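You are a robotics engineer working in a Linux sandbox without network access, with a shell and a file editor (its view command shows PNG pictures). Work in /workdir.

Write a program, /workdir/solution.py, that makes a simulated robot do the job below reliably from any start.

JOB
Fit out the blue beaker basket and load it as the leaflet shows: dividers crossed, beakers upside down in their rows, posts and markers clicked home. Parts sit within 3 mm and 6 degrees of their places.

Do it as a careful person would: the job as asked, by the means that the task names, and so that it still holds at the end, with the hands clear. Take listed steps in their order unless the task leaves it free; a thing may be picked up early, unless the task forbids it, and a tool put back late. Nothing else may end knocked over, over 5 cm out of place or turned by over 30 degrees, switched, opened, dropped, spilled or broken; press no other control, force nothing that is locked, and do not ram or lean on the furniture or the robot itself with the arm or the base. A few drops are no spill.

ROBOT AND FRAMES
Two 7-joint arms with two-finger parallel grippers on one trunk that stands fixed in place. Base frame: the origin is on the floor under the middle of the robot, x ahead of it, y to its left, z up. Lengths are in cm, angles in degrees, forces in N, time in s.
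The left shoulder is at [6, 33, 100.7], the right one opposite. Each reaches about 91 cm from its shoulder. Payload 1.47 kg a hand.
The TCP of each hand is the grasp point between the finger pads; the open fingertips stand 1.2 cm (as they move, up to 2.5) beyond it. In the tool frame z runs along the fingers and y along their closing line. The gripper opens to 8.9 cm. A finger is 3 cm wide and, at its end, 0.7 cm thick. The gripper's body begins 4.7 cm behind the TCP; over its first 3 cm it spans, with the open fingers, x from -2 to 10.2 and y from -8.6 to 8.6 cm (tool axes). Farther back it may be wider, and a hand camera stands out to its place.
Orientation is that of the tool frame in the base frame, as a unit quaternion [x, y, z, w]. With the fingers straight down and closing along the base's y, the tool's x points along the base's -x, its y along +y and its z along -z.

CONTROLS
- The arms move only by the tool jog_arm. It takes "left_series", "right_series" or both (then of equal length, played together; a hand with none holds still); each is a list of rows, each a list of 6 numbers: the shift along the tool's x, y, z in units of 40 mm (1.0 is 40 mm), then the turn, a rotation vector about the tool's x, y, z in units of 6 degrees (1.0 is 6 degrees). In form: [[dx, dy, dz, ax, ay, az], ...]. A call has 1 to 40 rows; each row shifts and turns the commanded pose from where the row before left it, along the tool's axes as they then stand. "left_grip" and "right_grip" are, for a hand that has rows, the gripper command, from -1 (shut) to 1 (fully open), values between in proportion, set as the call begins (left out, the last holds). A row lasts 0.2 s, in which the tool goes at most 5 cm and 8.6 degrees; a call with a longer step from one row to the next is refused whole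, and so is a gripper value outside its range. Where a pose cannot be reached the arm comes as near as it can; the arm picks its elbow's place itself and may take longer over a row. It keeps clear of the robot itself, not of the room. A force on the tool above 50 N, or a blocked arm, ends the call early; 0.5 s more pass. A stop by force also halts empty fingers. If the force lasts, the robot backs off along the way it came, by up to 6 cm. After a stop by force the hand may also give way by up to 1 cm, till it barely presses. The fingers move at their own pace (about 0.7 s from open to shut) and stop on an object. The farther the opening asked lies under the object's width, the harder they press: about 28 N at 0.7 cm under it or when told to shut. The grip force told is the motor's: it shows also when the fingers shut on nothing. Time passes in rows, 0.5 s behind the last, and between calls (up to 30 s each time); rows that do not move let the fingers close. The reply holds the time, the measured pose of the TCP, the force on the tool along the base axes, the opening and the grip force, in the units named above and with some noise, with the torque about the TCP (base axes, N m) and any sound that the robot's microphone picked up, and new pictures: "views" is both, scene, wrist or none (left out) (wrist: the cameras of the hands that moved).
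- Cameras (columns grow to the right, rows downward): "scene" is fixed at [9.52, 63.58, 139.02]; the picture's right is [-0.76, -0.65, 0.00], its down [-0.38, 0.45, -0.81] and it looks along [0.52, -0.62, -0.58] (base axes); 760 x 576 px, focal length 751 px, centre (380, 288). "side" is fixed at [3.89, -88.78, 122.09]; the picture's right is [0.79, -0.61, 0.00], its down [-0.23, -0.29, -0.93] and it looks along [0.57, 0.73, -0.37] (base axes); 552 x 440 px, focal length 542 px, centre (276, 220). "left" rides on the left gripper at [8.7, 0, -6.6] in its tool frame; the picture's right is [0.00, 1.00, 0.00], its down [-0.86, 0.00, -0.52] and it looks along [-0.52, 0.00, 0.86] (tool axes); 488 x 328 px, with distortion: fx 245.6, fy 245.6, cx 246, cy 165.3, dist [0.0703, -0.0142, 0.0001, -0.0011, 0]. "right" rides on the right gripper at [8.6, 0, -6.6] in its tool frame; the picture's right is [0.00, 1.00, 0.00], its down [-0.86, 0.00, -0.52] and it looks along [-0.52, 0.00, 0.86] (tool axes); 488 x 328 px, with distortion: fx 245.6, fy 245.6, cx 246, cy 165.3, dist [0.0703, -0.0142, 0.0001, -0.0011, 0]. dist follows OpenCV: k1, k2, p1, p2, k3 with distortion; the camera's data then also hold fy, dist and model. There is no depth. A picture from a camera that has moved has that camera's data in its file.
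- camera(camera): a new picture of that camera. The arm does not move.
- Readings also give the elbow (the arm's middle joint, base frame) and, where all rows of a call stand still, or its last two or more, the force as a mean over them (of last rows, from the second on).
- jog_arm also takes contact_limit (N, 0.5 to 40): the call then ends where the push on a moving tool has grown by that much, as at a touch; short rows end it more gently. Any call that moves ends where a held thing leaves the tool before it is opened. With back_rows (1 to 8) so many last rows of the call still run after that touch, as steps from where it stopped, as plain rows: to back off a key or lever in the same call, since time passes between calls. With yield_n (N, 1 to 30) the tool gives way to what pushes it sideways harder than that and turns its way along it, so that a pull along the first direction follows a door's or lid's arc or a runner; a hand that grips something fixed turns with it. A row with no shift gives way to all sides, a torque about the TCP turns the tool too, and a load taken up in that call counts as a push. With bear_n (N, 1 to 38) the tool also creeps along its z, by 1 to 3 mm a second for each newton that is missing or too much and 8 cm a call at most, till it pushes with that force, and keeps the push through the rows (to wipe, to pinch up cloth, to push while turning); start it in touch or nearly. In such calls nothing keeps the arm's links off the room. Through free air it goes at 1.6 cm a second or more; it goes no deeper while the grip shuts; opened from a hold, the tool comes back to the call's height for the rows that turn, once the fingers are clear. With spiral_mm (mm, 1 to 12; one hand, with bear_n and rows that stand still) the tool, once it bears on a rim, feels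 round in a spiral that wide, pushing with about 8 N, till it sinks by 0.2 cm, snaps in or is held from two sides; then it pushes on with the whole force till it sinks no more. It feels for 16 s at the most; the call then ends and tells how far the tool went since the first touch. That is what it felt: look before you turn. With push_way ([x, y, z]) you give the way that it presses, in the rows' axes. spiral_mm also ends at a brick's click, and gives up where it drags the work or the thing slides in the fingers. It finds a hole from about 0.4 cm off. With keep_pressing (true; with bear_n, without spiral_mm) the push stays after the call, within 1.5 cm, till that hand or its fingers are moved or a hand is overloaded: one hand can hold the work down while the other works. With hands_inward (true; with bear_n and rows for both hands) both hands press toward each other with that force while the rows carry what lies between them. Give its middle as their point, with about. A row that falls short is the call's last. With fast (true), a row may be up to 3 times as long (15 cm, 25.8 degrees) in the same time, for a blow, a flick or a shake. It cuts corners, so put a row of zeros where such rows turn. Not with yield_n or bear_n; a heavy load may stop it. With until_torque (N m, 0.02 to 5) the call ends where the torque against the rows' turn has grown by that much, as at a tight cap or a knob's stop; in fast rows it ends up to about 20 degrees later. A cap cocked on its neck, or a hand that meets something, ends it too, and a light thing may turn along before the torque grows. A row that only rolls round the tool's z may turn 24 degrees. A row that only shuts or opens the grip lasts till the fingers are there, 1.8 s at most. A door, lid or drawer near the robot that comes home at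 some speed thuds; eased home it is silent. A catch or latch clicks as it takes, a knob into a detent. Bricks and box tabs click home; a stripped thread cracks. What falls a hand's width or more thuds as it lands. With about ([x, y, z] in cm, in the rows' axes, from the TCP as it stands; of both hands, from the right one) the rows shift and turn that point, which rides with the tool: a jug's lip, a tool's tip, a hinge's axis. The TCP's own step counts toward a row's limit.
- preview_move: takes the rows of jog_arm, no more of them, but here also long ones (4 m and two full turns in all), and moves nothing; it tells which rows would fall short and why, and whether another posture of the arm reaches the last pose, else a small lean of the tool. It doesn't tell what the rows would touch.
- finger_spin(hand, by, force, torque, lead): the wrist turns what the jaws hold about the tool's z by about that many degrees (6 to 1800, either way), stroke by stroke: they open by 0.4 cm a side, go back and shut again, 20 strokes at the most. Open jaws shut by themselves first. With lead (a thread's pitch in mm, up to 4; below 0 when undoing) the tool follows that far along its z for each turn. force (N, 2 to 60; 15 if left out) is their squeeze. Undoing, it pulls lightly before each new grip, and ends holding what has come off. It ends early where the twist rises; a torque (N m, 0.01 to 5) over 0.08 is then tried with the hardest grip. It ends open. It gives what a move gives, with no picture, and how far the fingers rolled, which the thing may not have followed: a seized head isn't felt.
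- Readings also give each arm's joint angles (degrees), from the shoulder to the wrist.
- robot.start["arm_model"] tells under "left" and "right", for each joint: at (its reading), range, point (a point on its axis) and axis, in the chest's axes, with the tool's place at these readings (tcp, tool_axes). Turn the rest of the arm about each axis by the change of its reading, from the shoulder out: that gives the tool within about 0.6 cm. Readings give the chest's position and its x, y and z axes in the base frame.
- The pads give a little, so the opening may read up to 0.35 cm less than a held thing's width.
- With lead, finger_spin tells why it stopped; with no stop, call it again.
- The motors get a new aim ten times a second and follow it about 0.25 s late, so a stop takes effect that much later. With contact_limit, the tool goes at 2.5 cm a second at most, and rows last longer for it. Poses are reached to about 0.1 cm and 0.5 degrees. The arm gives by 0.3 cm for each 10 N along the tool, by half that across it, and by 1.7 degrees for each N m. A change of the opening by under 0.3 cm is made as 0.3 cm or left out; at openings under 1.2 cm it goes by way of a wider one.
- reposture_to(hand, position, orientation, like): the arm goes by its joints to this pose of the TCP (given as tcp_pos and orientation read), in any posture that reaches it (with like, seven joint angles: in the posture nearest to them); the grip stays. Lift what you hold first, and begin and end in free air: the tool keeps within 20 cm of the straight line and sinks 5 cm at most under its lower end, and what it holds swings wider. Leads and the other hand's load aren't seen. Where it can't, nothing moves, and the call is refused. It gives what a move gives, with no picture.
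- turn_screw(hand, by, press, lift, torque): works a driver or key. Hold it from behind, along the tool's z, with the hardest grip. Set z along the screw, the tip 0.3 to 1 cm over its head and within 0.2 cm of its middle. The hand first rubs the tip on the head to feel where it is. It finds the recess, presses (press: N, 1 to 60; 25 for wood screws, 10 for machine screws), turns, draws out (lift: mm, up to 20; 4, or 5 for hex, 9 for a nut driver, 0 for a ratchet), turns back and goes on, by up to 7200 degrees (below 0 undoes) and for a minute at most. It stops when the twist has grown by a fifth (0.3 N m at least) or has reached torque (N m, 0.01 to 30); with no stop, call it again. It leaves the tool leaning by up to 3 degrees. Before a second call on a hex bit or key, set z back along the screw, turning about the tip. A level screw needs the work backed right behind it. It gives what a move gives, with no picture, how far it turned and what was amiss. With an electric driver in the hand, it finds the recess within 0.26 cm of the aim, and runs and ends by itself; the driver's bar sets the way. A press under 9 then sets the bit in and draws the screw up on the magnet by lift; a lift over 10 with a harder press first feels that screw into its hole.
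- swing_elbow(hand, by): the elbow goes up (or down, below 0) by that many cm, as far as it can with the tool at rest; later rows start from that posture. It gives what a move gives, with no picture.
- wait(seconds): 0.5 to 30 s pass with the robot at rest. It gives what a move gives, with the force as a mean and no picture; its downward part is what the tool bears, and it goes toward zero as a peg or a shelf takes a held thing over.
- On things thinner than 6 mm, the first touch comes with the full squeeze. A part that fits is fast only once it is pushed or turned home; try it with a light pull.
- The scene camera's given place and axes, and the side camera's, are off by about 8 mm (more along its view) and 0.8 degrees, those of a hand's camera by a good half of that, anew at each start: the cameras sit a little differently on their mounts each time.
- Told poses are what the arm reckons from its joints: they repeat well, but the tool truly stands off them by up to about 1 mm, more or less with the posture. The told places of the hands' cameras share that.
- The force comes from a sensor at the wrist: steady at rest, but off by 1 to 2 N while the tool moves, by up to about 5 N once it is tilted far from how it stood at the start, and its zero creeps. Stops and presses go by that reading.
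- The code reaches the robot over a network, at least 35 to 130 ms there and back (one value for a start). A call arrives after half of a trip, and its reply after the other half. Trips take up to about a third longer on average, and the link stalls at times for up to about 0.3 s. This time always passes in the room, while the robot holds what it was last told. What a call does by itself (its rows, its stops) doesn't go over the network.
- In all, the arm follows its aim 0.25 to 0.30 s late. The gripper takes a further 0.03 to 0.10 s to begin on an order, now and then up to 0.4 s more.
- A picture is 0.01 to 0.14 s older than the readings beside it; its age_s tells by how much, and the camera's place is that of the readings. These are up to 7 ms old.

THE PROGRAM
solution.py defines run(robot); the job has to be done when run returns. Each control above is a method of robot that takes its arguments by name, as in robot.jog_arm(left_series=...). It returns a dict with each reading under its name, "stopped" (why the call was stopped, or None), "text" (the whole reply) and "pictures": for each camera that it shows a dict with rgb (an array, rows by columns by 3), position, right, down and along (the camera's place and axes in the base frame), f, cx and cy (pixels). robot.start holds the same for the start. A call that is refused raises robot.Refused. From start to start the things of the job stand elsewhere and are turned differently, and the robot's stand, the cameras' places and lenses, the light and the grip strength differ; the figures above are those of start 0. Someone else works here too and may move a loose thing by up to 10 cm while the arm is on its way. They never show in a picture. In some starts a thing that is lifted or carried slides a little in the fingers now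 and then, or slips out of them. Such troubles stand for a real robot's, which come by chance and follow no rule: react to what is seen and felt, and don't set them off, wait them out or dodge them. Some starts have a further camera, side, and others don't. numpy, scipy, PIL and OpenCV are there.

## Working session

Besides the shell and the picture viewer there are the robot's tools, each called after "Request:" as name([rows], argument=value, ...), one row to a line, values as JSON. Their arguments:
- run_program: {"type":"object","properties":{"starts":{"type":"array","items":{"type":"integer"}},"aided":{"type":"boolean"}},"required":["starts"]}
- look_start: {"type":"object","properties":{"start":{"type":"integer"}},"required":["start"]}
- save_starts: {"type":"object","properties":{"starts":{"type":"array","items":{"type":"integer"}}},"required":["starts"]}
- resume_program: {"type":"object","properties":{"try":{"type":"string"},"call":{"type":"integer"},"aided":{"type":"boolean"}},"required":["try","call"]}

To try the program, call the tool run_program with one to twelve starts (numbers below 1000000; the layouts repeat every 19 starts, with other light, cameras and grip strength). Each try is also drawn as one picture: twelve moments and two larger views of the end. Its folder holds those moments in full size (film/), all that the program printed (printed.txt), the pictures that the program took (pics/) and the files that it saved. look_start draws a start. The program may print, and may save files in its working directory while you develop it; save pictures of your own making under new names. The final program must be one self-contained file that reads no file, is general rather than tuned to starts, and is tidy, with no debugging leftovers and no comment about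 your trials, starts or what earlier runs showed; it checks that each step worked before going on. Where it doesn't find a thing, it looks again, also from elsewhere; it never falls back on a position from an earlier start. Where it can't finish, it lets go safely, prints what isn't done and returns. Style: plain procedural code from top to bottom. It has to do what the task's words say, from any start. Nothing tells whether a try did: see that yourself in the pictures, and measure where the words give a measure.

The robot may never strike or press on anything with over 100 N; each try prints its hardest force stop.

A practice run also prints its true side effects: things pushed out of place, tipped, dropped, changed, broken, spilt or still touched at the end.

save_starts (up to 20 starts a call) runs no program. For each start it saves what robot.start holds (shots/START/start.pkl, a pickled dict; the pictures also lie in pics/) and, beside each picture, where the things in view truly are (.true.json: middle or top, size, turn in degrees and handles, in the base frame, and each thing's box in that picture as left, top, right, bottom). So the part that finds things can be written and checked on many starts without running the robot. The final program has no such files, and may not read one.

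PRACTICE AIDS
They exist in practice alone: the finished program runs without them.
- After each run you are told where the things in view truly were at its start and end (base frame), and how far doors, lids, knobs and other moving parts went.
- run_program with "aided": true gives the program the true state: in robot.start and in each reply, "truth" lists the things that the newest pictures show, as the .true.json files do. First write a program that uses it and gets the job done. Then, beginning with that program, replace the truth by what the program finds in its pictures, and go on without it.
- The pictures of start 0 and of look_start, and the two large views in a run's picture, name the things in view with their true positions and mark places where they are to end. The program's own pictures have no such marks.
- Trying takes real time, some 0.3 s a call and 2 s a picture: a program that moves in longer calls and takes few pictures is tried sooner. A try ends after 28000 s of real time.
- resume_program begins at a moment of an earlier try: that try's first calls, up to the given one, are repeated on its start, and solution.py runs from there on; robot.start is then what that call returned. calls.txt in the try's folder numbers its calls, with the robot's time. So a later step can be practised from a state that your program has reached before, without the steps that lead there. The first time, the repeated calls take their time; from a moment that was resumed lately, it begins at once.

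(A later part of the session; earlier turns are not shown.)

View /workdir/v/a.png

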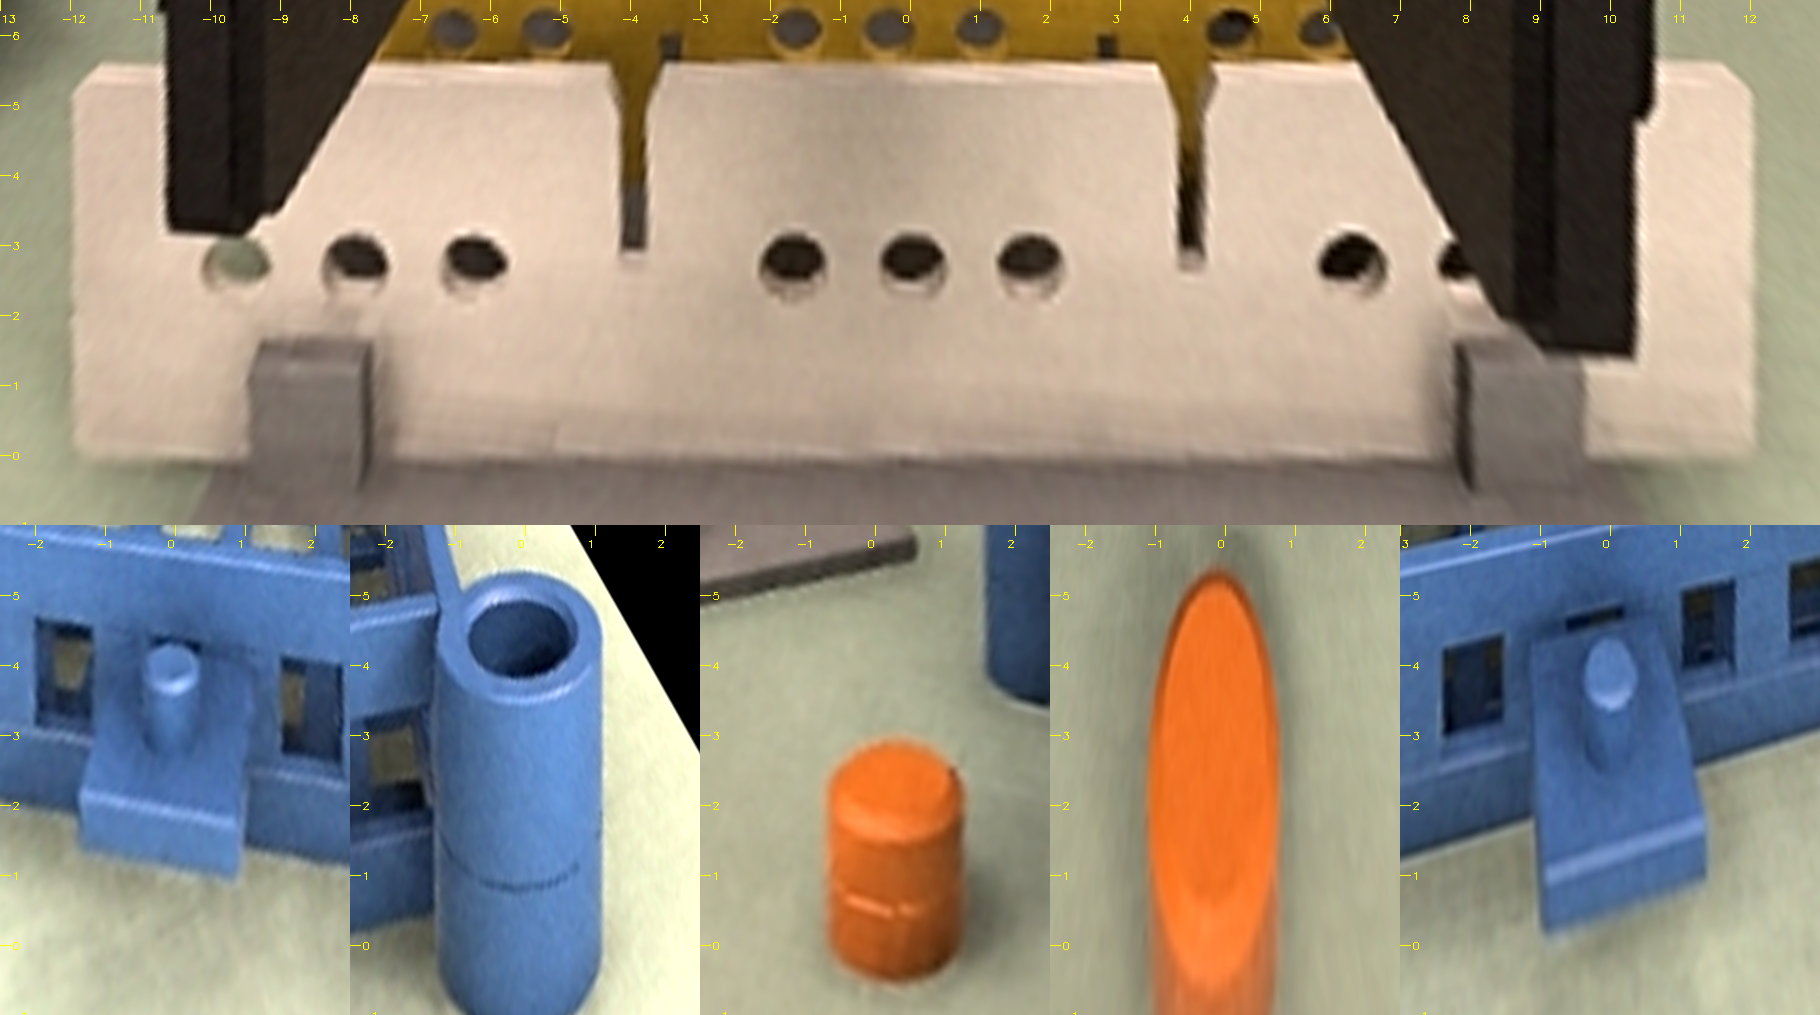

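```bash
cd /workdir; cat > src/a_head.py <<'EOF'
"""Fit out the blue beaker basket and load it as its leaflet shows.

Every thing is modelled as a few convex solids. The same solids serve to find a thing (their outline is
fitted to the edges in the hand cameras' pictures) and to keep the hands clear of it. Lengths are in cm,
angles in degrees, and a pose is a 4 x 4 matrix in the robot's base frame.
"""
import itertools

import cv2
import numpy as np
from scipy.ndimage import map_coordinates, maximum_filter
from scipy.optimize import least_squares
from scipy.spatial import ConvexHull
from scipy.spatial.transform import Rotation

HANDS = ("left", "right")
BEAKERS = ("red beaker", "white beaker", "steel beaker")
DIVIDERS = ("white divider", "yellow divider")
MARKERS = ("orange marker", "green marker")

# The basket's frame: origin on the table under the middle of the floor grid, studs toward -x.
FLOOR, WALL_TOP, WALL_IN, WALL_OUT = 0.5, 4.5, 12.1, 12.43
GROOVE, CELL, SOCKET, POST_FOOT = 4.0, 8.05, 13.15, 2.0
STUD_X, STUD_Y, TAB_TOP, STUD_TOP = -13.9, 7.0, 3.0, 4.0

HEIGHT = {"red beaker": 9.5, "white beaker": 8.5, "steel beaker": 7.6, "white divider": 5.4,
          "yellow divider": 5.4, "post": 9.0, "orange marker": 2.4, "green marker": 2.4}
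TABLE_DEPTH, TABLE_LENGTH = 44.0, 102.0

# The arm: from the TCP to the wrist's cross link, that link, and from there to the shoulder when stretched.
HAND_LENGTH, WRIST_LINK, STRETCH = 24.7, 7.6, 64.8
FULL_OPEN = 8.9


# ---------------------------------------------------------------- poses

def shift(x=0.0, y=0.0, z=0.0):
    pose = np.eye(4)
    pose[:3, 3] = x, y, z
    return pose


def turn(axis, degrees):
    pose = np.eye(4)
    pose[:3, :3] = Rotation.from_euler(axis, degrees, degrees=True).as_matrix()
    return pose


def nudge(step):
    """The pose for a shift and a rotation vector, given as six numbers."""
    pose = shift(*step[:3])
    pose[:3, :3] = Rotation.from_rotvec(step[3:6], degrees=True).as_matrix()
    return pose


def as_step(pose):
    return np.r_[pose[:3, 3], Rotation.from_matrix(pose[:3, :3]).as_rotvec(degrees=True)]


def inverse(pose):
    return np.linalg.inv(pose)


def apply(pose, points):
    return np.asarray(points) @ pose[:3, :3].T + pose[:3, 3]


def raised(pose, by):
    return shift(z=by) @ pose


def unit(vectors):
    return vectors / (np.linalg.norm(vectors, axis=-1, keepdims=True) + 1e-12)


def heading(pose):
    """The turn of a pose about the vertical, told by its y axis."""
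    return np.degrees(np.arctan2(-pose[0, 1], pose[1, 1]))


def lean(pose):
    return np.degrees(np.arccos(np.clip(pose[2, 2], -1, 1)))


def pointing(yaw, pitch):
    """Fingers down, closing along y; pitched so that the tips lead and the camera trails; then yawed."""
    return turn("z", yaw) @ turn("y", 180 - pitch)


# ---------------------------------------------------------------- shapes

def solid(corners, spacing=0.4):
    """A convex solid: its face planes, and samples along its edges with the normals of the two faces."""
    corners = np.asarray(corners, float)
    hull = ConvexHull(corners)
    samples = []
    for face, (triangle, neighbours) in enumerate(zip(hull.simplices, hull.neighbors)):
        for k, other in enumerate(neighbours):
            first, second = hull.equations[face, :3], hull.equations[other, :3]
            if other > face and first @ second < 0.99999:
                a, b = corners[np.delete(triangle, k)]
                length = np.linalg.norm(b - a)
                count = max(1, round(length / spacing))
                samples += [(a + (i + 0.5) / count * (b - a), (b - a) / length, first, second) for i in range(count)]
    return {"planes": np.unique(hull.equations.round(5), axis=0), "edges": np.array(samples),
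            "triangles": corners[hull.simplices], "low": corners.min(0), "high": corners.max(0)}


def box(xs, ys, zs, spacing=0.4):
    return solid(list(itertools.product(xs, ys, zs)), spacing)


def revolved(profile, x=0.0, y=0.0, sides=40, spacing=0.3):
    angles = np.arange(sides) * 2 * np.pi / sides
    return solid([(x + r * np.cos(a), y + r * np.sin(a), z) for r, z in profile for a in angles], spacing)


def basket_shape():
    parts = []
    for bar in np.arange(-11, 12, 2):
        across, along = (bar - 0.3, bar + 0.3), (-12, 12)
        parts += [box(across, along, (0.18, FLOOR), 2 / 3), box(along, across, (0.18, FLOOR), 2 / 3)]
    for side in (-1, 1):
        across, along = (side * WALL_IN, side * WALL_OUT), (-WALL_OUT, WALL_OUT)
        parts += [box(across, along, (0, WALL_TOP)), box(along, across, (0, WALL_TOP)),
                  box((-15.05, -WALL_OUT), (side * STUD_Y - 1.1, side * STUD_Y + 1.1), (2.2, TAB_TOP), 0.3),
                  revolved([(0.35, TAB_TOP), (0.35, STUD_TOP)], STUD_X, side * STUD_Y, 8)]
        parts += [revolved([(1.2, 0), (1.2, WALL_TOP - 0.08), (1.12, WALL_TOP)], side * SOCKET, y, 24)
                  for y in (-SOCKET, SOCKET)]
    return parts


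def divider_shape(slots_up):
    outline = [(12.03, 0), (12.03, 5.0), (11.63, 5.4)]
    return [solid([(side * x, y, z if slots_up else 5.4 - z) for x, z in outline
                   for side in (-1, 1) for y in (-0.15, 0.15)])]


def leaflet_shape():
    """The leaflet on its stand; the origin is its lower left corner."""
    return [solid([(x, y, z) for x, z in ((0, 0), (15.2, 26.2), (17.5, 26.2), (17.5, 0)) for y in (0, -42.4)], 1.0)]


SHAPES = {
    "basket": basket_shape(),
    "white divider": divider_shape(True),
    "yellow divider": divider_shape(False),
    "post": [revolved([(0.95, 2.5), (0.95, 8.85), (0.8, 9.0)], sides=24),
             revolved([(0.5, 0), (0.67, 0.2), (0.67, 2.5)], sides=24)],
    "table": [box((0, TABLE_DEPTH), (-TABLE_LENGTH, 0), (-2.0, 0), 1.5)],
    "wall": [box((TABLE_DEPTH, 99), (-200, 100), (-99, 36), 99), box((TABLE_DEPTH - 2, 99), (-200, 100), (36, 99), 99)],
    "leaflet": leaflet_shape(),
}
for name in BEAKERS:
    SHAPES[name] = [revolved([(3.1, 0), (2.25, HEIGHT[name] - 0.25), (2.05, HEIGHT[name])])]
for name in MARKERS:
    SHAPES[name] = [revolved([(0.95, 0), (0.95, 2.2), (0.78, 2.4)], sides=24, spacing=0.15)]


def fingertips(width):
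    """How far the fingertips stand beyond the TCP: the fingers swing forward as they close."""
    return 1.2 + np.sqrt(5.5 ** 2 - (width / 2 - 0.9) ** 2) - 4.2


def finger_shape(width):
    tip, pad = fingertips(width), width / 2
    parts = []
    for side in (-1, 1):
        blade = [(1.25, 0, 0), (1.25, 0.7, 0), (1.5, 0, 0.3), (1.5, 0.7, 0.3), (1.5, 0, 4.0), (1.5, 1.1, 4.0)]
        knuckle = [(1.5, 0.2, 4.0), (1.5, 1.6, 3.9), (1.2, 3.1, 5.5), (1.2, 3.2, 6.7), (1.5, 0.5, 5.5)]
        link = [(0.8, 3.2, 5.6), (0.8, 4.15, 7.6), (0.8, 4.0, 9.5), (0.8, 0.8, 7.0)]
        parts += [solid([(k * x, side * (pad + y), tip - z) for x, y, z in corners for k in (-1, 1)])
                  for corners in (blade, knuckle, link)]
    return parts


def palm_shape():
    """The gripper's body, the box on its back, the camera with its bracket, and the wrist."""
    body = [(k * x, side * y, z) for x, y, z in ((2.0, 3.5, -4.7), (3.4, 5.3, -9.0), (3.8, 4.2, -15.0))
            for k in (-1, 1) for side in (-1, 1)]
    mount = shift(8.7, 0, -6.6) @ turn("y", -31)
    camera = apply(mount, list(itertools.product((-1.5, 1.5), (-1.6, 1.6), (-2.2, 0.9))))
    bracket = [(x, y, z + k) for x, z in ((3.0, -11.5), (9.0, -7.8)) for y in (-0.6, 0.6) for k in (-0.6, 0.6)]
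    return [solid(body), box((-6.3, -3.0), (-2.2, 2.2), (-12.5, -7.0)), solid(camera), solid(bracket),
            revolved([(4.6, -15.0), (4.6, -30.0)], sides=12)]


def skin(parts, spacing=0.9):
    """Points spread over the surface of some solids, their corners and edges included."""
    points = []
    for a, b, c in np.concatenate([part["triangles"] for part in parts]):
        n = int(np.ceil(max(np.linalg.norm(a - b), np.linalg.norm(b - c), np.linalg.norm(c - a)) / spacing))
        points += [(i * a + j * b + (n - i - j) * c) / n for i in range(n + 1) for j in range(n + 1 - i)]
    points = np.r_[np.concatenate([part["triangles"].reshape(-1, 3) for part in parts]), points]
    return points[np.unique(np.round(points / (0.7 * spacing)), axis=0, return_index=True)[1]]


PALM = palm_shape()
PALM_SKIN = np.r_[skin(PALM[:4], 1.1), skin(PALM[4:], 2.0)]


def hand_skin(width):
    return np.r_[skin(finger_shape(width), 0.7), PALM_SKIN]


def gaps(points, things, far=3.0):
    """For each point, how far it is from the nearest of the things (at most `far`; below 0 inside one)."""
    flat = points.reshape(-1, 3)
    gap = np.full(len(flat), far)
    for thing in things:
        parts = SHAPES[thing["kind"]]
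        low = np.min([part["low"] for part in parts], 0) - far
        high = np.max([part["high"] for part in parts], 0) + far
        corners = apply(thing["pose"], list(itertools.product(*zip(low, high))))
        near = np.flatnonzero(flat[:, 2] < corners[:, 2].max())
        near = near[((flat[near, :2] > corners[:, :2].min(0)) & (flat[near, :2] < corners[:, :2].max(0))).all(1)]
        local = apply(inverse(thing["pose"]), flat[near])
        for part in parts:
            close = np.flatnonzero(((local > part["low"] - far) & (local < part["high"] + far)).all(1))
            if len(close):
                distance = (local[close] @ part["planes"][:, :3].T + part["planes"][:, 3]).max(1)
                gap[near[close]] = np.minimum(gap[near[close]], distance)
    return gap.reshape(points.shape[:-1])


def clearances(poses, points, things):
    """For each pose of a body given by its points, its gap to the things."""
    poses = np.asarray(poses)
    placed = points @ poses[:, :3, :3].transpose(0, 2, 1) + poses[:, None, :3, 3]
    return gaps(placed, things).min(1)

EOF
cat > src/b_move.py <<'EOF'

# ---------------------------------------------------------------- moving the arms

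def note(job, reply):
    """Keep a reply's readings, and whatever was heard."""
    job["readings"].update(reply)
    job["heard"] += " " + str(reply.get("heard", ""))
    return reply


def tool(job, hand):
    pose = shift(*job["readings"][hand + "_tcp_pos"])
    pose[:3, :3] = Rotation.from_quat(job["readings"][hand + "_orientation"]).as_matrix()
    return pose


def opening(job, hand):
    return job["readings"][hand + "_width"]


def force(job, hand):
    return np.array(job["readings"][hand + "_ft_force"])


def rows_through(start, poses, step, angle):
    """Rows for jog_arm that lead straight from pose to pose."""
    rows = []
    for goal in poses:
        way = as_step(inverse(start) @ goal)
        count = max(1, int(np.ceil(max(np.linalg.norm(way[:3]) / step, np.linalg.norm(way[3:]) / angle))))
        for k in range(count):
            along = Rotation.from_rotvec(-way[3:] * k / count, degrees=True).apply(way[:3] / count)
            rows.append(np.r_[along / 4, way[3:] / count / 6].tolist())
        start = goal
    return rows


def jog(job, hand, rows, **options):
    return note(job, job["robot"].jog_arm(**{hand + "_series": rows}, **options))


def glide(job, hand, poses, step=3.0, **options):
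    """Lead the tool through some poses. Tells why it stopped short, or None."""
    rows = rows_through(job["aim"][hand], poses, step, 7.0)
    stopped = None
    while rows and not stopped:
        reply = jog(job, hand, rows[:40], **options)
        stopped = reply["stopped"] or ("fell short" if "short" in reply["text"] else None)
        rows = rows[40:]
    job["aim"][hand] = poses[-1]
    miss = as_step(inverse(poses[-1]) @ tool(job, hand))
    off_aim = np.linalg.norm(miss[:3]) > 0.3 or np.linalg.norm(miss[3:]) > 1.2
    if stopped or (off_aim and np.linalg.norm(force(job, hand)) < 4):
        job["aim"][hand] = tool(job, hand)
    return stopped


def set_fingers(job, hand, width):
    jog(job, hand, [[0.0] * 6], **{hand + "_grip": float(np.clip(2 * width / FULL_OPEN - 1, -1, 1))})
    return opening(job, hand)


def in_reach(job, hand, poses):
    """Whether the arm, from its present posture, can follow a path."""
    rows = rows_through(job["aim"][hand], poses, 60.0, 60.0)
    try:
        return "fall short" not in job["robot"].preview_move(**{hand + "_series": rows})["text"]
    except job["robot"].Refused:
        return False


def arm_strain(job, hand, poses):
    """For each pose: how much the arm could still stretch, how far it is from being folded up, the wrist's
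    bearing from the shoulder, and the hand's roll from the stop where its camera faces the shoulder."""
    poses = np.asarray(poses)
    axis = poses[:, :3, 2]
    arm = poses[:, :3, 3] - HAND_LENGTH * axis - job["shoulder"][hand]
    along = (arm * axis).sum(1)
    across = np.linalg.norm(arm - along[:, None] * axis, axis=1)
    span = np.hypot(across - WRIST_LINK, along)
    bearing = np.degrees(np.arctan2(arm[:, 1], arm[:, 0]))
    roll = (np.degrees(np.arctan2(-poses[:, 0, 1], poses[:, 1, 1])) - bearing) % 360
    return STRETCH - span, np.minimum(span - 15, np.hypot(arm[:, 0], arm[:, 1]) - 14), bearing, roll


def arm_cost(job, hand, poses):
    """A penalty for poses near the limits of the arm; infinite beyond them."""
    stretch, fold, _, roll = arm_strain(job, hand, poses)
    to_stop = np.minimum(roll, 360 - roll)
    cost = (0.15 * np.maximum(3 - stretch, 0) ** 2 + 0.02 * np.maximum(8 - fold, 0) ** 2
            + 0.004 * np.maximum(25 - to_stop, 0) ** 2)
    return np.where((stretch < 0.3) | (fold < 0) | (to_stop < 7), np.inf, cost)


def present_roll(job, hand):
    wrist = job["readings"][hand + "_joint angles"][6]
    guess = 180 + wrist if hand == "left" else 180 - wrist
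    roll = arm_strain(job, hand, [job["aim"][hand]])[3][0]
    return roll + 360 * round((guess - roll) / 360)


def route(job, hand, start, start_roll, goal, points, things):
    """A way up, across and down that keeps the hand's points clear of the things, as low as may be.
    The hand rolls the way round that its wrist allows. Gives the poses of the part across, or None."""
    _, _, bearing, roll = arm_strain(job, hand, [start, goal])
    spin = roll[1] - start_roll + bearing[1] - bearing[0]
    tilts = [turn("z", -heading(pose)) @ shift(*-pose[:3, 3]) @ pose for pose in (start, goal)]
    tilt = as_step(inverse(tilts[0]) @ tilts[1])
    count = int(max(np.linalg.norm(goal[:3, 3] - start[:3, 3]) / 2, abs(spin) / 8, np.linalg.norm(tilt) / 8)) + 2
    shares = np.linspace(0, 1, count)
    turned = np.array([turn("z", heading(start) + t * spin) @ tilts[0] @ nudge(t * tilt) for t in shares])
    bow = np.minimum(1, 4 * np.minimum(shares, 1 - shares))
    floor = min(start[2, 3], goal[2, 3])
    for back, rise in sorted(itertools.product((0, 5, 10, 18), np.arange(0, 24, 1.5)), key=lambda o: o[0] + o[1]):
        ends = np.array([start[:3, 3], goal[:3, 3]])
        ends[:, 2] = np.maximum(ends[:, 2], floor + rise)
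        turned[:, :3, 3] = ends[0] + shares[:, None] * (ends[1] - ends[0]) - np.outer(bow, (back, 0, 0))
        room = clearances(turned, points, things)
        wanted = np.minimum(1.3, np.minimum(room[0] + 4 * shares, room[-1] + 4 * (1 - shares)) - 0.05)
        at_ends = clearances([raised(turned[0], 1.5), raised(turned[-1], 1.5)], points, things)
        if (room >= wanted).all() and min(room[0], room[-1]) > 0.2 and (room[[0, -1]] > np.minimum(at_ends - 0.6, 1.2)).all():
            keep = np.unique(np.linspace(0, count - 1, 9 if back else min(9, 2 + int(abs(spin) / 25))).round())
            return [turned[int(k)].copy() for k in keep]
    return None


def load_points(job, hand):
    """The hand's points, with those of what it holds."""
    points = hand_skin(opening(job, hand))
    thing = job["held"][hand]
    if thing is not None:
        points = np.r_[points, apply(thing["in hand"], skin(SHAPES[thing["kind"]]))]
    return points


def obstacles(job, *but):
    skip = (*but, *job["held"].values())
    return [thing for thing in job["things"] if not any(thing is other for other in skip)]


def raise_elbow(job, hand):
    """Bring the elbow back over the line from shoulder to wrist, where the wrist has the most room."""
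    elbow = np.array(job["readings"][hand + "_elbow"]) - job["shoulder"][hand]
    bearing = np.radians(arm_strain(job, hand, [job["aim"][hand]])[2][0])
    if abs(elbow[1] * np.cos(bearing) - elbow[0] * np.sin(bearing)) > 6:
        try:
            note(job, job["robot"].swing_elbow(hand=hand, by=20))
            job["aim"][hand] = tool(job, hand)
        except job["robot"].Refused:
            pass


def travel(job, hand, goal):
    """Take the hand to a pose by a clear way. Tells what went wrong, or None."""
    start = job["aim"][hand]
    across = route(job, hand, start, present_roll(job, hand), goal, load_points(job, hand), obstacles(job))
    if across is None:
        return "no clear way"
    if not in_reach(job, hand, across + [goal]):
        return "out of reach"
    for leg in (across[:1], across[1:], [goal]):
        if not np.allclose(leg[-1], job["aim"][hand], atol=0.01):
            stopped = glide(job, hand, leg)
            if stopped:
                return stopped
    return None


def park_pose(job, hand, roll):
    side = 1 if hand == "left" else -1
    place = job["shoulder"][hand] + (27, 14 * side, 4)
    return shift(*place) @ pointing(np.degrees(np.arctan2(14 * side, 27)) + roll, 0)


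def park(job, hand):
    """Draw the hand back to its own side, out of the other's way."""
    roll = float(np.clip(present_roll(job, hand), 35, 325))
    return travel(job, hand, park_pose(job, hand, roll))


def unwind(job, hand, roll):
    """Park the hand and give the arm its plain posture, elbow up."""
    park(job, hand)
    goal = park_pose(job, hand, roll)
    like = [-27, -35, 0, 135, 0, 80, roll - 180 if hand == "left" else 180 - roll]
    try:
        note(job, job["robot"].reposture_to(hand=hand, position=goal[:3, 3].tolist(), like=like,
                                            orientation=Rotation.from_matrix(goal[:3, :3]).as_quat().tolist()))
        job["aim"][hand] = tool(job, hand)
    except job["robot"].Refused:
        pass


def go_and_face(job, hand, point, distance, yaw, pitch=0.0):
    """Aim the hand's camera at a point from about that direction. Tells whether it got there."""
    poses, costs = [], []
    for d_yaw, d_pitch, scale in itertools.product(range(-60, 61, 15), range(-20, 31, 10), (1.0, 0.85, 1.2)):
        pose = pointing(yaw + d_yaw, pitch + d_pitch)
        camera = pose @ job["mount"][hand]
        sight = camera[:3, 2] - 0.08 * camera[:3, 1]
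        poses.append(shift(*(np.asarray(point) - scale * distance * sight - camera[:3, 3])) @ pose)
        costs.append((d_yaw / 30) ** 2 + (d_pitch / 15) ** 2 + 4 * abs(scale - 1))
    costs = costs + arm_cost(job, hand, poses)
    order = [k for k in np.argsort(costs) if np.isfinite(costs[k])]
    points = load_points(job, hand)
    clear = (k for k in order if clearances([poses[k]], points, obstacles(job))[0] > 2.0)
    return any(travel(job, hand, poses[k]) is None for k in itertools.islice(clear, 8))

EOF
cat > dev/rec.py <<'EOF'


# ---- development wrapper
import pickle as _pickle, time as _time
_LOG = []
class _Rec:
    def __init__(self, robot):
        self._r = robot; self.start = robot.start; self.Refused = robot.Refused; self.n = 0
    def __getattr__(self, name):
        fn = getattr(self._r, name)
        def call(**kw):
            try:
                r = fn(**kw)
            except self.Refused as e:
                print('   REFUSED', name, e); raise
            self.n += 1
            _LOG.append((name, kw, r))
            odd = {k: v for k, v in r.items() if v is not None and not k.startswith(('left_', 'right_', 'chest', 'pictures', 'truth', 'text', 'right joints', 'left joints', 'clock', 'every row', 'stopped in'))}
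            if odd: print('   [%d] %s %s' % (self.n, name, {k: str(v)[:150] for k, v in odd.items()}))
            return r
        return call
_run = run
def run(robot):
    t = _time.process_time()
    try:
        _run(_Rec(robot))
    finally:
        print('cpu', round(_time.process_time() - t, 1))
        _pickle.dump((robot.start, _LOG), open('log.pkl', 'wb'))
EOF
cat > dev/e3.py <<'EOF'
def new_job(robot):
    job = {"robot": robot, "readings": dict(robot.start), "heard": "", "things": [], "held": {h: None for h in HANDS}}
    job["aim"] = {h: tool(job, h) for h in HANDS}
    job["shoulder"] = {h: np.array(robot.start["chest position"]) + robot.start["arm_model"][h]["point"][1] for h in HANDS}
    job["mount"] = {}
    for h in HANDS:
        p = robot.start["pictures"][h]
        cam = shift(*p["position"]); cam[:3, :3] = Rotation.from_matrix(np.array([p["right"], p["down"], p["along"]]).T).as_matrix()
        job["mount"][h] = inverse(tool(job, h)) @ cam
    return job

def run(robot):
    job = new_job(robot)
    b = [t for t in robot.start['truth'] if t['name'] == 'beaker basket'][0]['centre']
    B = np.array([b[0] + 0.35, b[1], 74])
    job['things'] = [dict(kind='table', pose=shift(*(B + [-23, 44, 12]))), dict(kind='wall', pose=shift(*(B + [-24, 44, 0]))), dict(kind='leaflet', pose=shift(*(B + [1, -13, 0])))]
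    unwind(job, 'left', 50); unwind(job, 'right', 300)
    for h in HANDS: print(h, job['readings'][h + '_joint angles'], job['readings'][h + '_tcp_pos'])
    views = {'right': [((0, 0), 36, -25, -10), ((0, 0), 28, -15, 15), ((0, 0), 33, -130, -5), ((-4, -33), 36, -100, -5), ((-5, -34), 36, -35, 0)],
             'left': [((0, 0), 36, 0, -10), ((0, 0), 28, 10, 15), ((0, 0), 33, 110, -5), ((-2, 28), 40, 95, -10), ((-8, 24), 40, 25, -10), ((8, 24), 36, 25, 0)]}
    for h in ('right', 'left'):
        for (x, y), d, yaw, pitch in views[h]:
            ok = go_and_face(job, h, B + [x, y, 0], d, yaw, pitch)
            T = tool(job, h)
            print(h, ok, np.round(T[:3, 3] - B, 1), round(heading(T)), round(180 - lean(T)), job['readings'][h + '_joint angles'], job['readings']['clock'])
            robot.camera(camera=h)
        print(park(job, h))
EOF
cat src/a_head.py src/b_move.py dev/e3.py dev/rec.py > solution.py; python3 -c "
import time; t=time.time()
exec(open('solution.py').read()); print(time.time()-t, len(PALM_SKIN)); t=time.time(); print(len(hand_skin(5)), time.time()-t)"
```

```text
0.5083255767822266 1227
1989 0.013191938400268555
```

Request:
run_program(starts=[11,18], aided=true)

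```text
start 11: the program ran to its end; ended at 53 s after 43 calls; force stops 0; side effects: none; picture: runs/005_start11/film.png
truly, at the start (base frame, cm): beaker basket middle [66.8, 0.0, 76.2], turned -90.0 degrees; yellow divider middle [63.4, -37.9, 77.3], turned -98.0 degrees; white divider middle [59.4, -37.3, 77.3], turned -98.0 degrees; yellow divider middle [55.5, -36.7, 77.3], turned -98.0 degrees; white divider middle [51.5, -36.2, 77.3], turned -98.0 degrees; red beaker middle [73.1, 28.5, 79.2], turned 90.0 degrees; red beaker middle [64.0, 37.1, 79.2], turned 90.0 degrees; red beaker middle [82.3, 20.0, 79.2], turned 90.0 degrees; white beaker middle [63.9, 20.1, 78.7], turned 90.0 degrees; white beaker middle [82.4, 37.0, 78.7], turned 90.0 degrees; white beaker middle [73.2, 37.0, 78.7], turned 90.0 degrees; steel beaker middle [82.3, 28.5, 78.2], turned 90.0 degrees; steel beaker middle [73.1, 20.0, 78.2], turned 90.0 degrees; steel beaker middle [63.9, 28.6, 78.2], turned 90.0 degrees; stacking post middle [52.7, 39.5, 79.1], turned 90.0 degrees; stacking post middle [52.7, 35.3, 79.1], turned 90.0 degrees
truly, at the end (base frame, cm): beaker basket middle [66.8, 0.0, 76.2], turned -90.0 degrees; yellow divider middle [63.4, -37.9, 77.3], turned -98.0 degrees; white divider middle [59.4, -37.3, 77.3], turned -98.0 degrees; yellow divider middle [55.5, -36.7, 77.3], turned -98.0 degrees; white divider middle [51.5, -36.2, 77.3], turned -98.0 degrees; red beaker middle [73.1, 28.5, 79.2], turned 90.0 degrees; red beaker middle [64.0, 37.1, 79.2], turned 90.0 degrees; red beaker middle [82.3, 20.0, 79.2], turned 90.0 degrees; white beaker middle [63.9, 20.1, 78.7], turned 90.0 degrees; white beaker middle [82.4, 37.0, 78.7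], turned 90.0 degrees; white beaker middle [73.2, 37.0, 78.7], turned 90.0 degrees; steel beaker middle [82.3, 28.5, 78.2], turned 90.0 degrees; steel beaker middle [73.1, 20.0, 78.2], turned 90.0 degrees; steel beaker middle [63.9, 28.6, 78.2], turned 90.0 degrees; stacking post middle [52.7, 39.5, 79.1], turned 90.0 degrees; stacking post middle [52.7, 35.3, 79.1], turned 90.0 degrees
left [-27.7, -34.4, 0.2, 134.6, 0.1, 79.9, -129.9] [33.02, 46.99, 104.69]
right [-26.3, -34.4, -0.8, 134.6, -0.3, 79.9, -119.5] [33.01, -46.96, 104.7]
right True [-6.9  3.1 25.5] -25 0 [18.4, 42.7, 29.4, 55.2, -19.8, 86.4, -112.8] 15.5
   [9] camera {'taken': ''}
right True [-8.4  2.1 16.8] -15 15 [15.2, 31.1, 27.8, 90.7, -32.0, 56.3, -109.8] 17.1
   [12] camera {'taken': ''}
right True [-0.  -0.  23.8] -130 15 [17.4, 35.7, 13.9, 70.8, -3.0, 60.4, -21.2] 22.0
   [15] camera {'taken': ''}
right True [ -3.1 -27.8  26.3] -100 5 [-8.1, 20.8, 14.2, 85.1, -0.3, 73.5, -74.9] 24.8
   [18] camera {'taken': ''}
right True [-11.2 -29.8  25.7] -35 0 [-15.0, 5.2, 19.5, 106.1, -1.9, 69.1, -139.9] 28.0
   [21] camera {'taken': ''}
None
left True [-7.7 -0.1 25.6] 0 0 [13.1, 35.2, 29.6, 67.4, -17.2, 81.4, -139.4] 35.9
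   [26] camera {'taken': ''}
left True [-8.6 -1.5 16.9] 10 15 [16.2, 28.2, 24.5, 94.4, -28.7, 52.2, -116.9] 37.5
   [29] camera {'taken': ''}
left True [-0.2 -0.2 23.8] 110 15 [16.4, 38.8, 14.6, 64.9, 0.9, 66.1, -43.3] 41.7
   [32] camera {'taken': ''}
left True [-1.8 23.8 30.5] 95 10 [-5.5, 23.8, 14.2, 74.7, 4.4, 79.6, -78.6] 44.3
   [35] camera {'taken': ''}
left True [-11.9  22.2  30.5] 25 10 [-10.8, 13.0, 23.6, 88.0, 1.0, 87.8, -142.5] 47.5
   [38] camera {'taken': ''}
left True [ 1.1 20.8 25.7] 25 0 [-1.9, 35.5, 21.1, 64.6, -12.4, 81.9, -137.9] 49.3
   [41] camera {'taken': ''}
None
cpu 0.6

start 18: the program ran to its end; ended at 53 s after 43 calls; force stops 0; side effects: none; picture: runs/005_start18/film.png
truly, at the start (base frame, cm): beaker basket middle [40.8, -4.2, 76.2], turned -90.0 degrees; yellow divider middle [40.8, -39.5, 77.3], turned -84.0 degrees; white divider middle [36.8, -39.9, 77.3], turned -84.0 degrees; yellow divider middle [32.8, -40.3, 77.3], turned -84.0 degrees; white divider middle [28.8, -40.7, 77.3], turned -84.0 degrees; red beaker middle [49.5, 24.4, 79.2], turned 90.0 degrees; red beaker middle [40.3, 32.9, 79.2], turned 90.0 degrees; red beaker middle [58.7, 15.9, 79.2], turned 90.0 degrees; white beaker middle [40.3, 15.9, 78.7], turned 90.0 degrees; white beaker middle [58.7, 32.9, 78.7], turned 90.0 degrees; white beaker middle [49.5, 32.9, 78.7], turned 90.0 degrees; steel beaker middle [58.7, 24.4, 78.2], turned 90.0 degrees; steel beaker middle [49.5, 15.9, 78.2], turned 90.0 degrees; steel beaker middle [40.3, 24.4, 78.2], turned 90.0 degrees; stacking post middle [27.7, 34.5, 79.1], turned 90.0 degrees; stacking post middle [27.7, 30.3, 79.1], turned 90.0 degrees
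truly, at the end (base frame, cm): beaker basket middle [40.8, -4.2, 76.2], turned -90.0 degrees; yellow divider middle [40.8, -39.5, 77.3], turned -84.0 degrees; white divider middle [36.8, -39.9, 77.3], turned -84.0 degrees; yellow divider middle [32.8, -40.3, 77.3], turned -84.0 degrees; white divider middle [28.8, -40.7, 77.3], turned -84.0 degrees; red beaker middle [49.5, 24.4, 79.2], turned 90.0 degrees; red beaker middle [40.3, 32.9, 79.2], turned 90.0 degrees; red beaker middle [58.7, 15.9, 79.2], turned 90.0 degrees; white beaker middle [40.3, 15.9, 78.7], turned 90.0 degrees; white beaker middle [58.7, 32.9, 78.7], turned 90.0 degrees; white beaker middle [49.5, 32.9, 78.7], turned 90.0 degrees; steel beaker middle [58.7, 24.4, 78.2], turned 90.0 degrees; steel beaker middle [49.5, 15.9, 78.2], turned 90.0 degrees; steel beaker middle [40.3, 24.4, 78.2], turned 90.0 degrees; stacking post middle [27.7, 34.5, 79.1], turned 90.0 degrees; stacking post middle [27.7, 30.3, 79.1], turned 90.0 degrees
left [-27.5, -34.6, 0.0, 134.8, 0.2, 79.8, -130.3] [32.98, 47.03, 104.75]
right [-26.4, -34.4, -0.8, 134.6, -0.4, 79.9, -119.5] [32.99, -46.99, 104.69]
right True [-2.7  1.2 26.5] -25 10 [6.0, -3.5, 31.3, 113.5, 11.0, 74.6, -121.0] 14.3
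   [9] camera {'taken': ''}
right True [-8.3  2.2 16.8] -15 15 [8.0, -15.0, 46.1, 140.8, -4.6, 44.3, -108.2] 16.1
   [12] camera {'taken': ''}
right True [ 2.6  3.2 23.4] -130 5 [-2.3, 1.3, 42.5, 115.9, 0.0, 58.2, -9.8] 21.2
   [15] camera {'taken': ''}
right True [ -3.2 -27.9  26.2] -100 5 [-10.4, -32.1, 7.2, 140.5, 9.2, 70.9, -87.2] 24.7
   [18] camera {'taken': ''}
right True [-11.1 -29.8  25.6] -35 0 [3.9, -49.0, -4.7, 151.0, -3.4, 78.2, -143.6] 28.1
   [21] camera {'taken': ''}
None
left True [-3.  -0.1 26.4] 0 10 [11.3, 11.1, 38.1, 99.0, 0.8, 79.2, -131.0] 34.9
   [26] camera {'taken': ''}
left True [-8.5 -1.5 16.7] 10 15 [18.6, 1.5, 42.2, 127.8, -20.2, 48.1, -96.0] 36.6
   [29] camera {'taken': ''}
left True [ 1.4 -4.  23.3] 110 5 [20.1, 13.5, 30.5, 102.5, -5.8, 61.4, -17.8] 41.2
   [32] camera {'taken': ''}
left True [-1.7 23.9 30.3] 95 10 [4.4, -26.6, 9.4, 130.5, 14.3, 73.5, -76.0] 44.2
   [35] camera {'taken': ''}
left True [-11.7  22.2  30.3] 25 10 [21.3, -34.7, 3.4, 134.5, 9.5, 86.8, -132.1] 47.5
   [38] camera {'taken': ''}
left True [ 1.2 20.8 25.5] 25 0 [19.2, -14.3, 4.5, 127.1, 1.3, 67.7, -131.6] 49.5
   [41] camera {'taken': ''}
None
cpu 0.6
```

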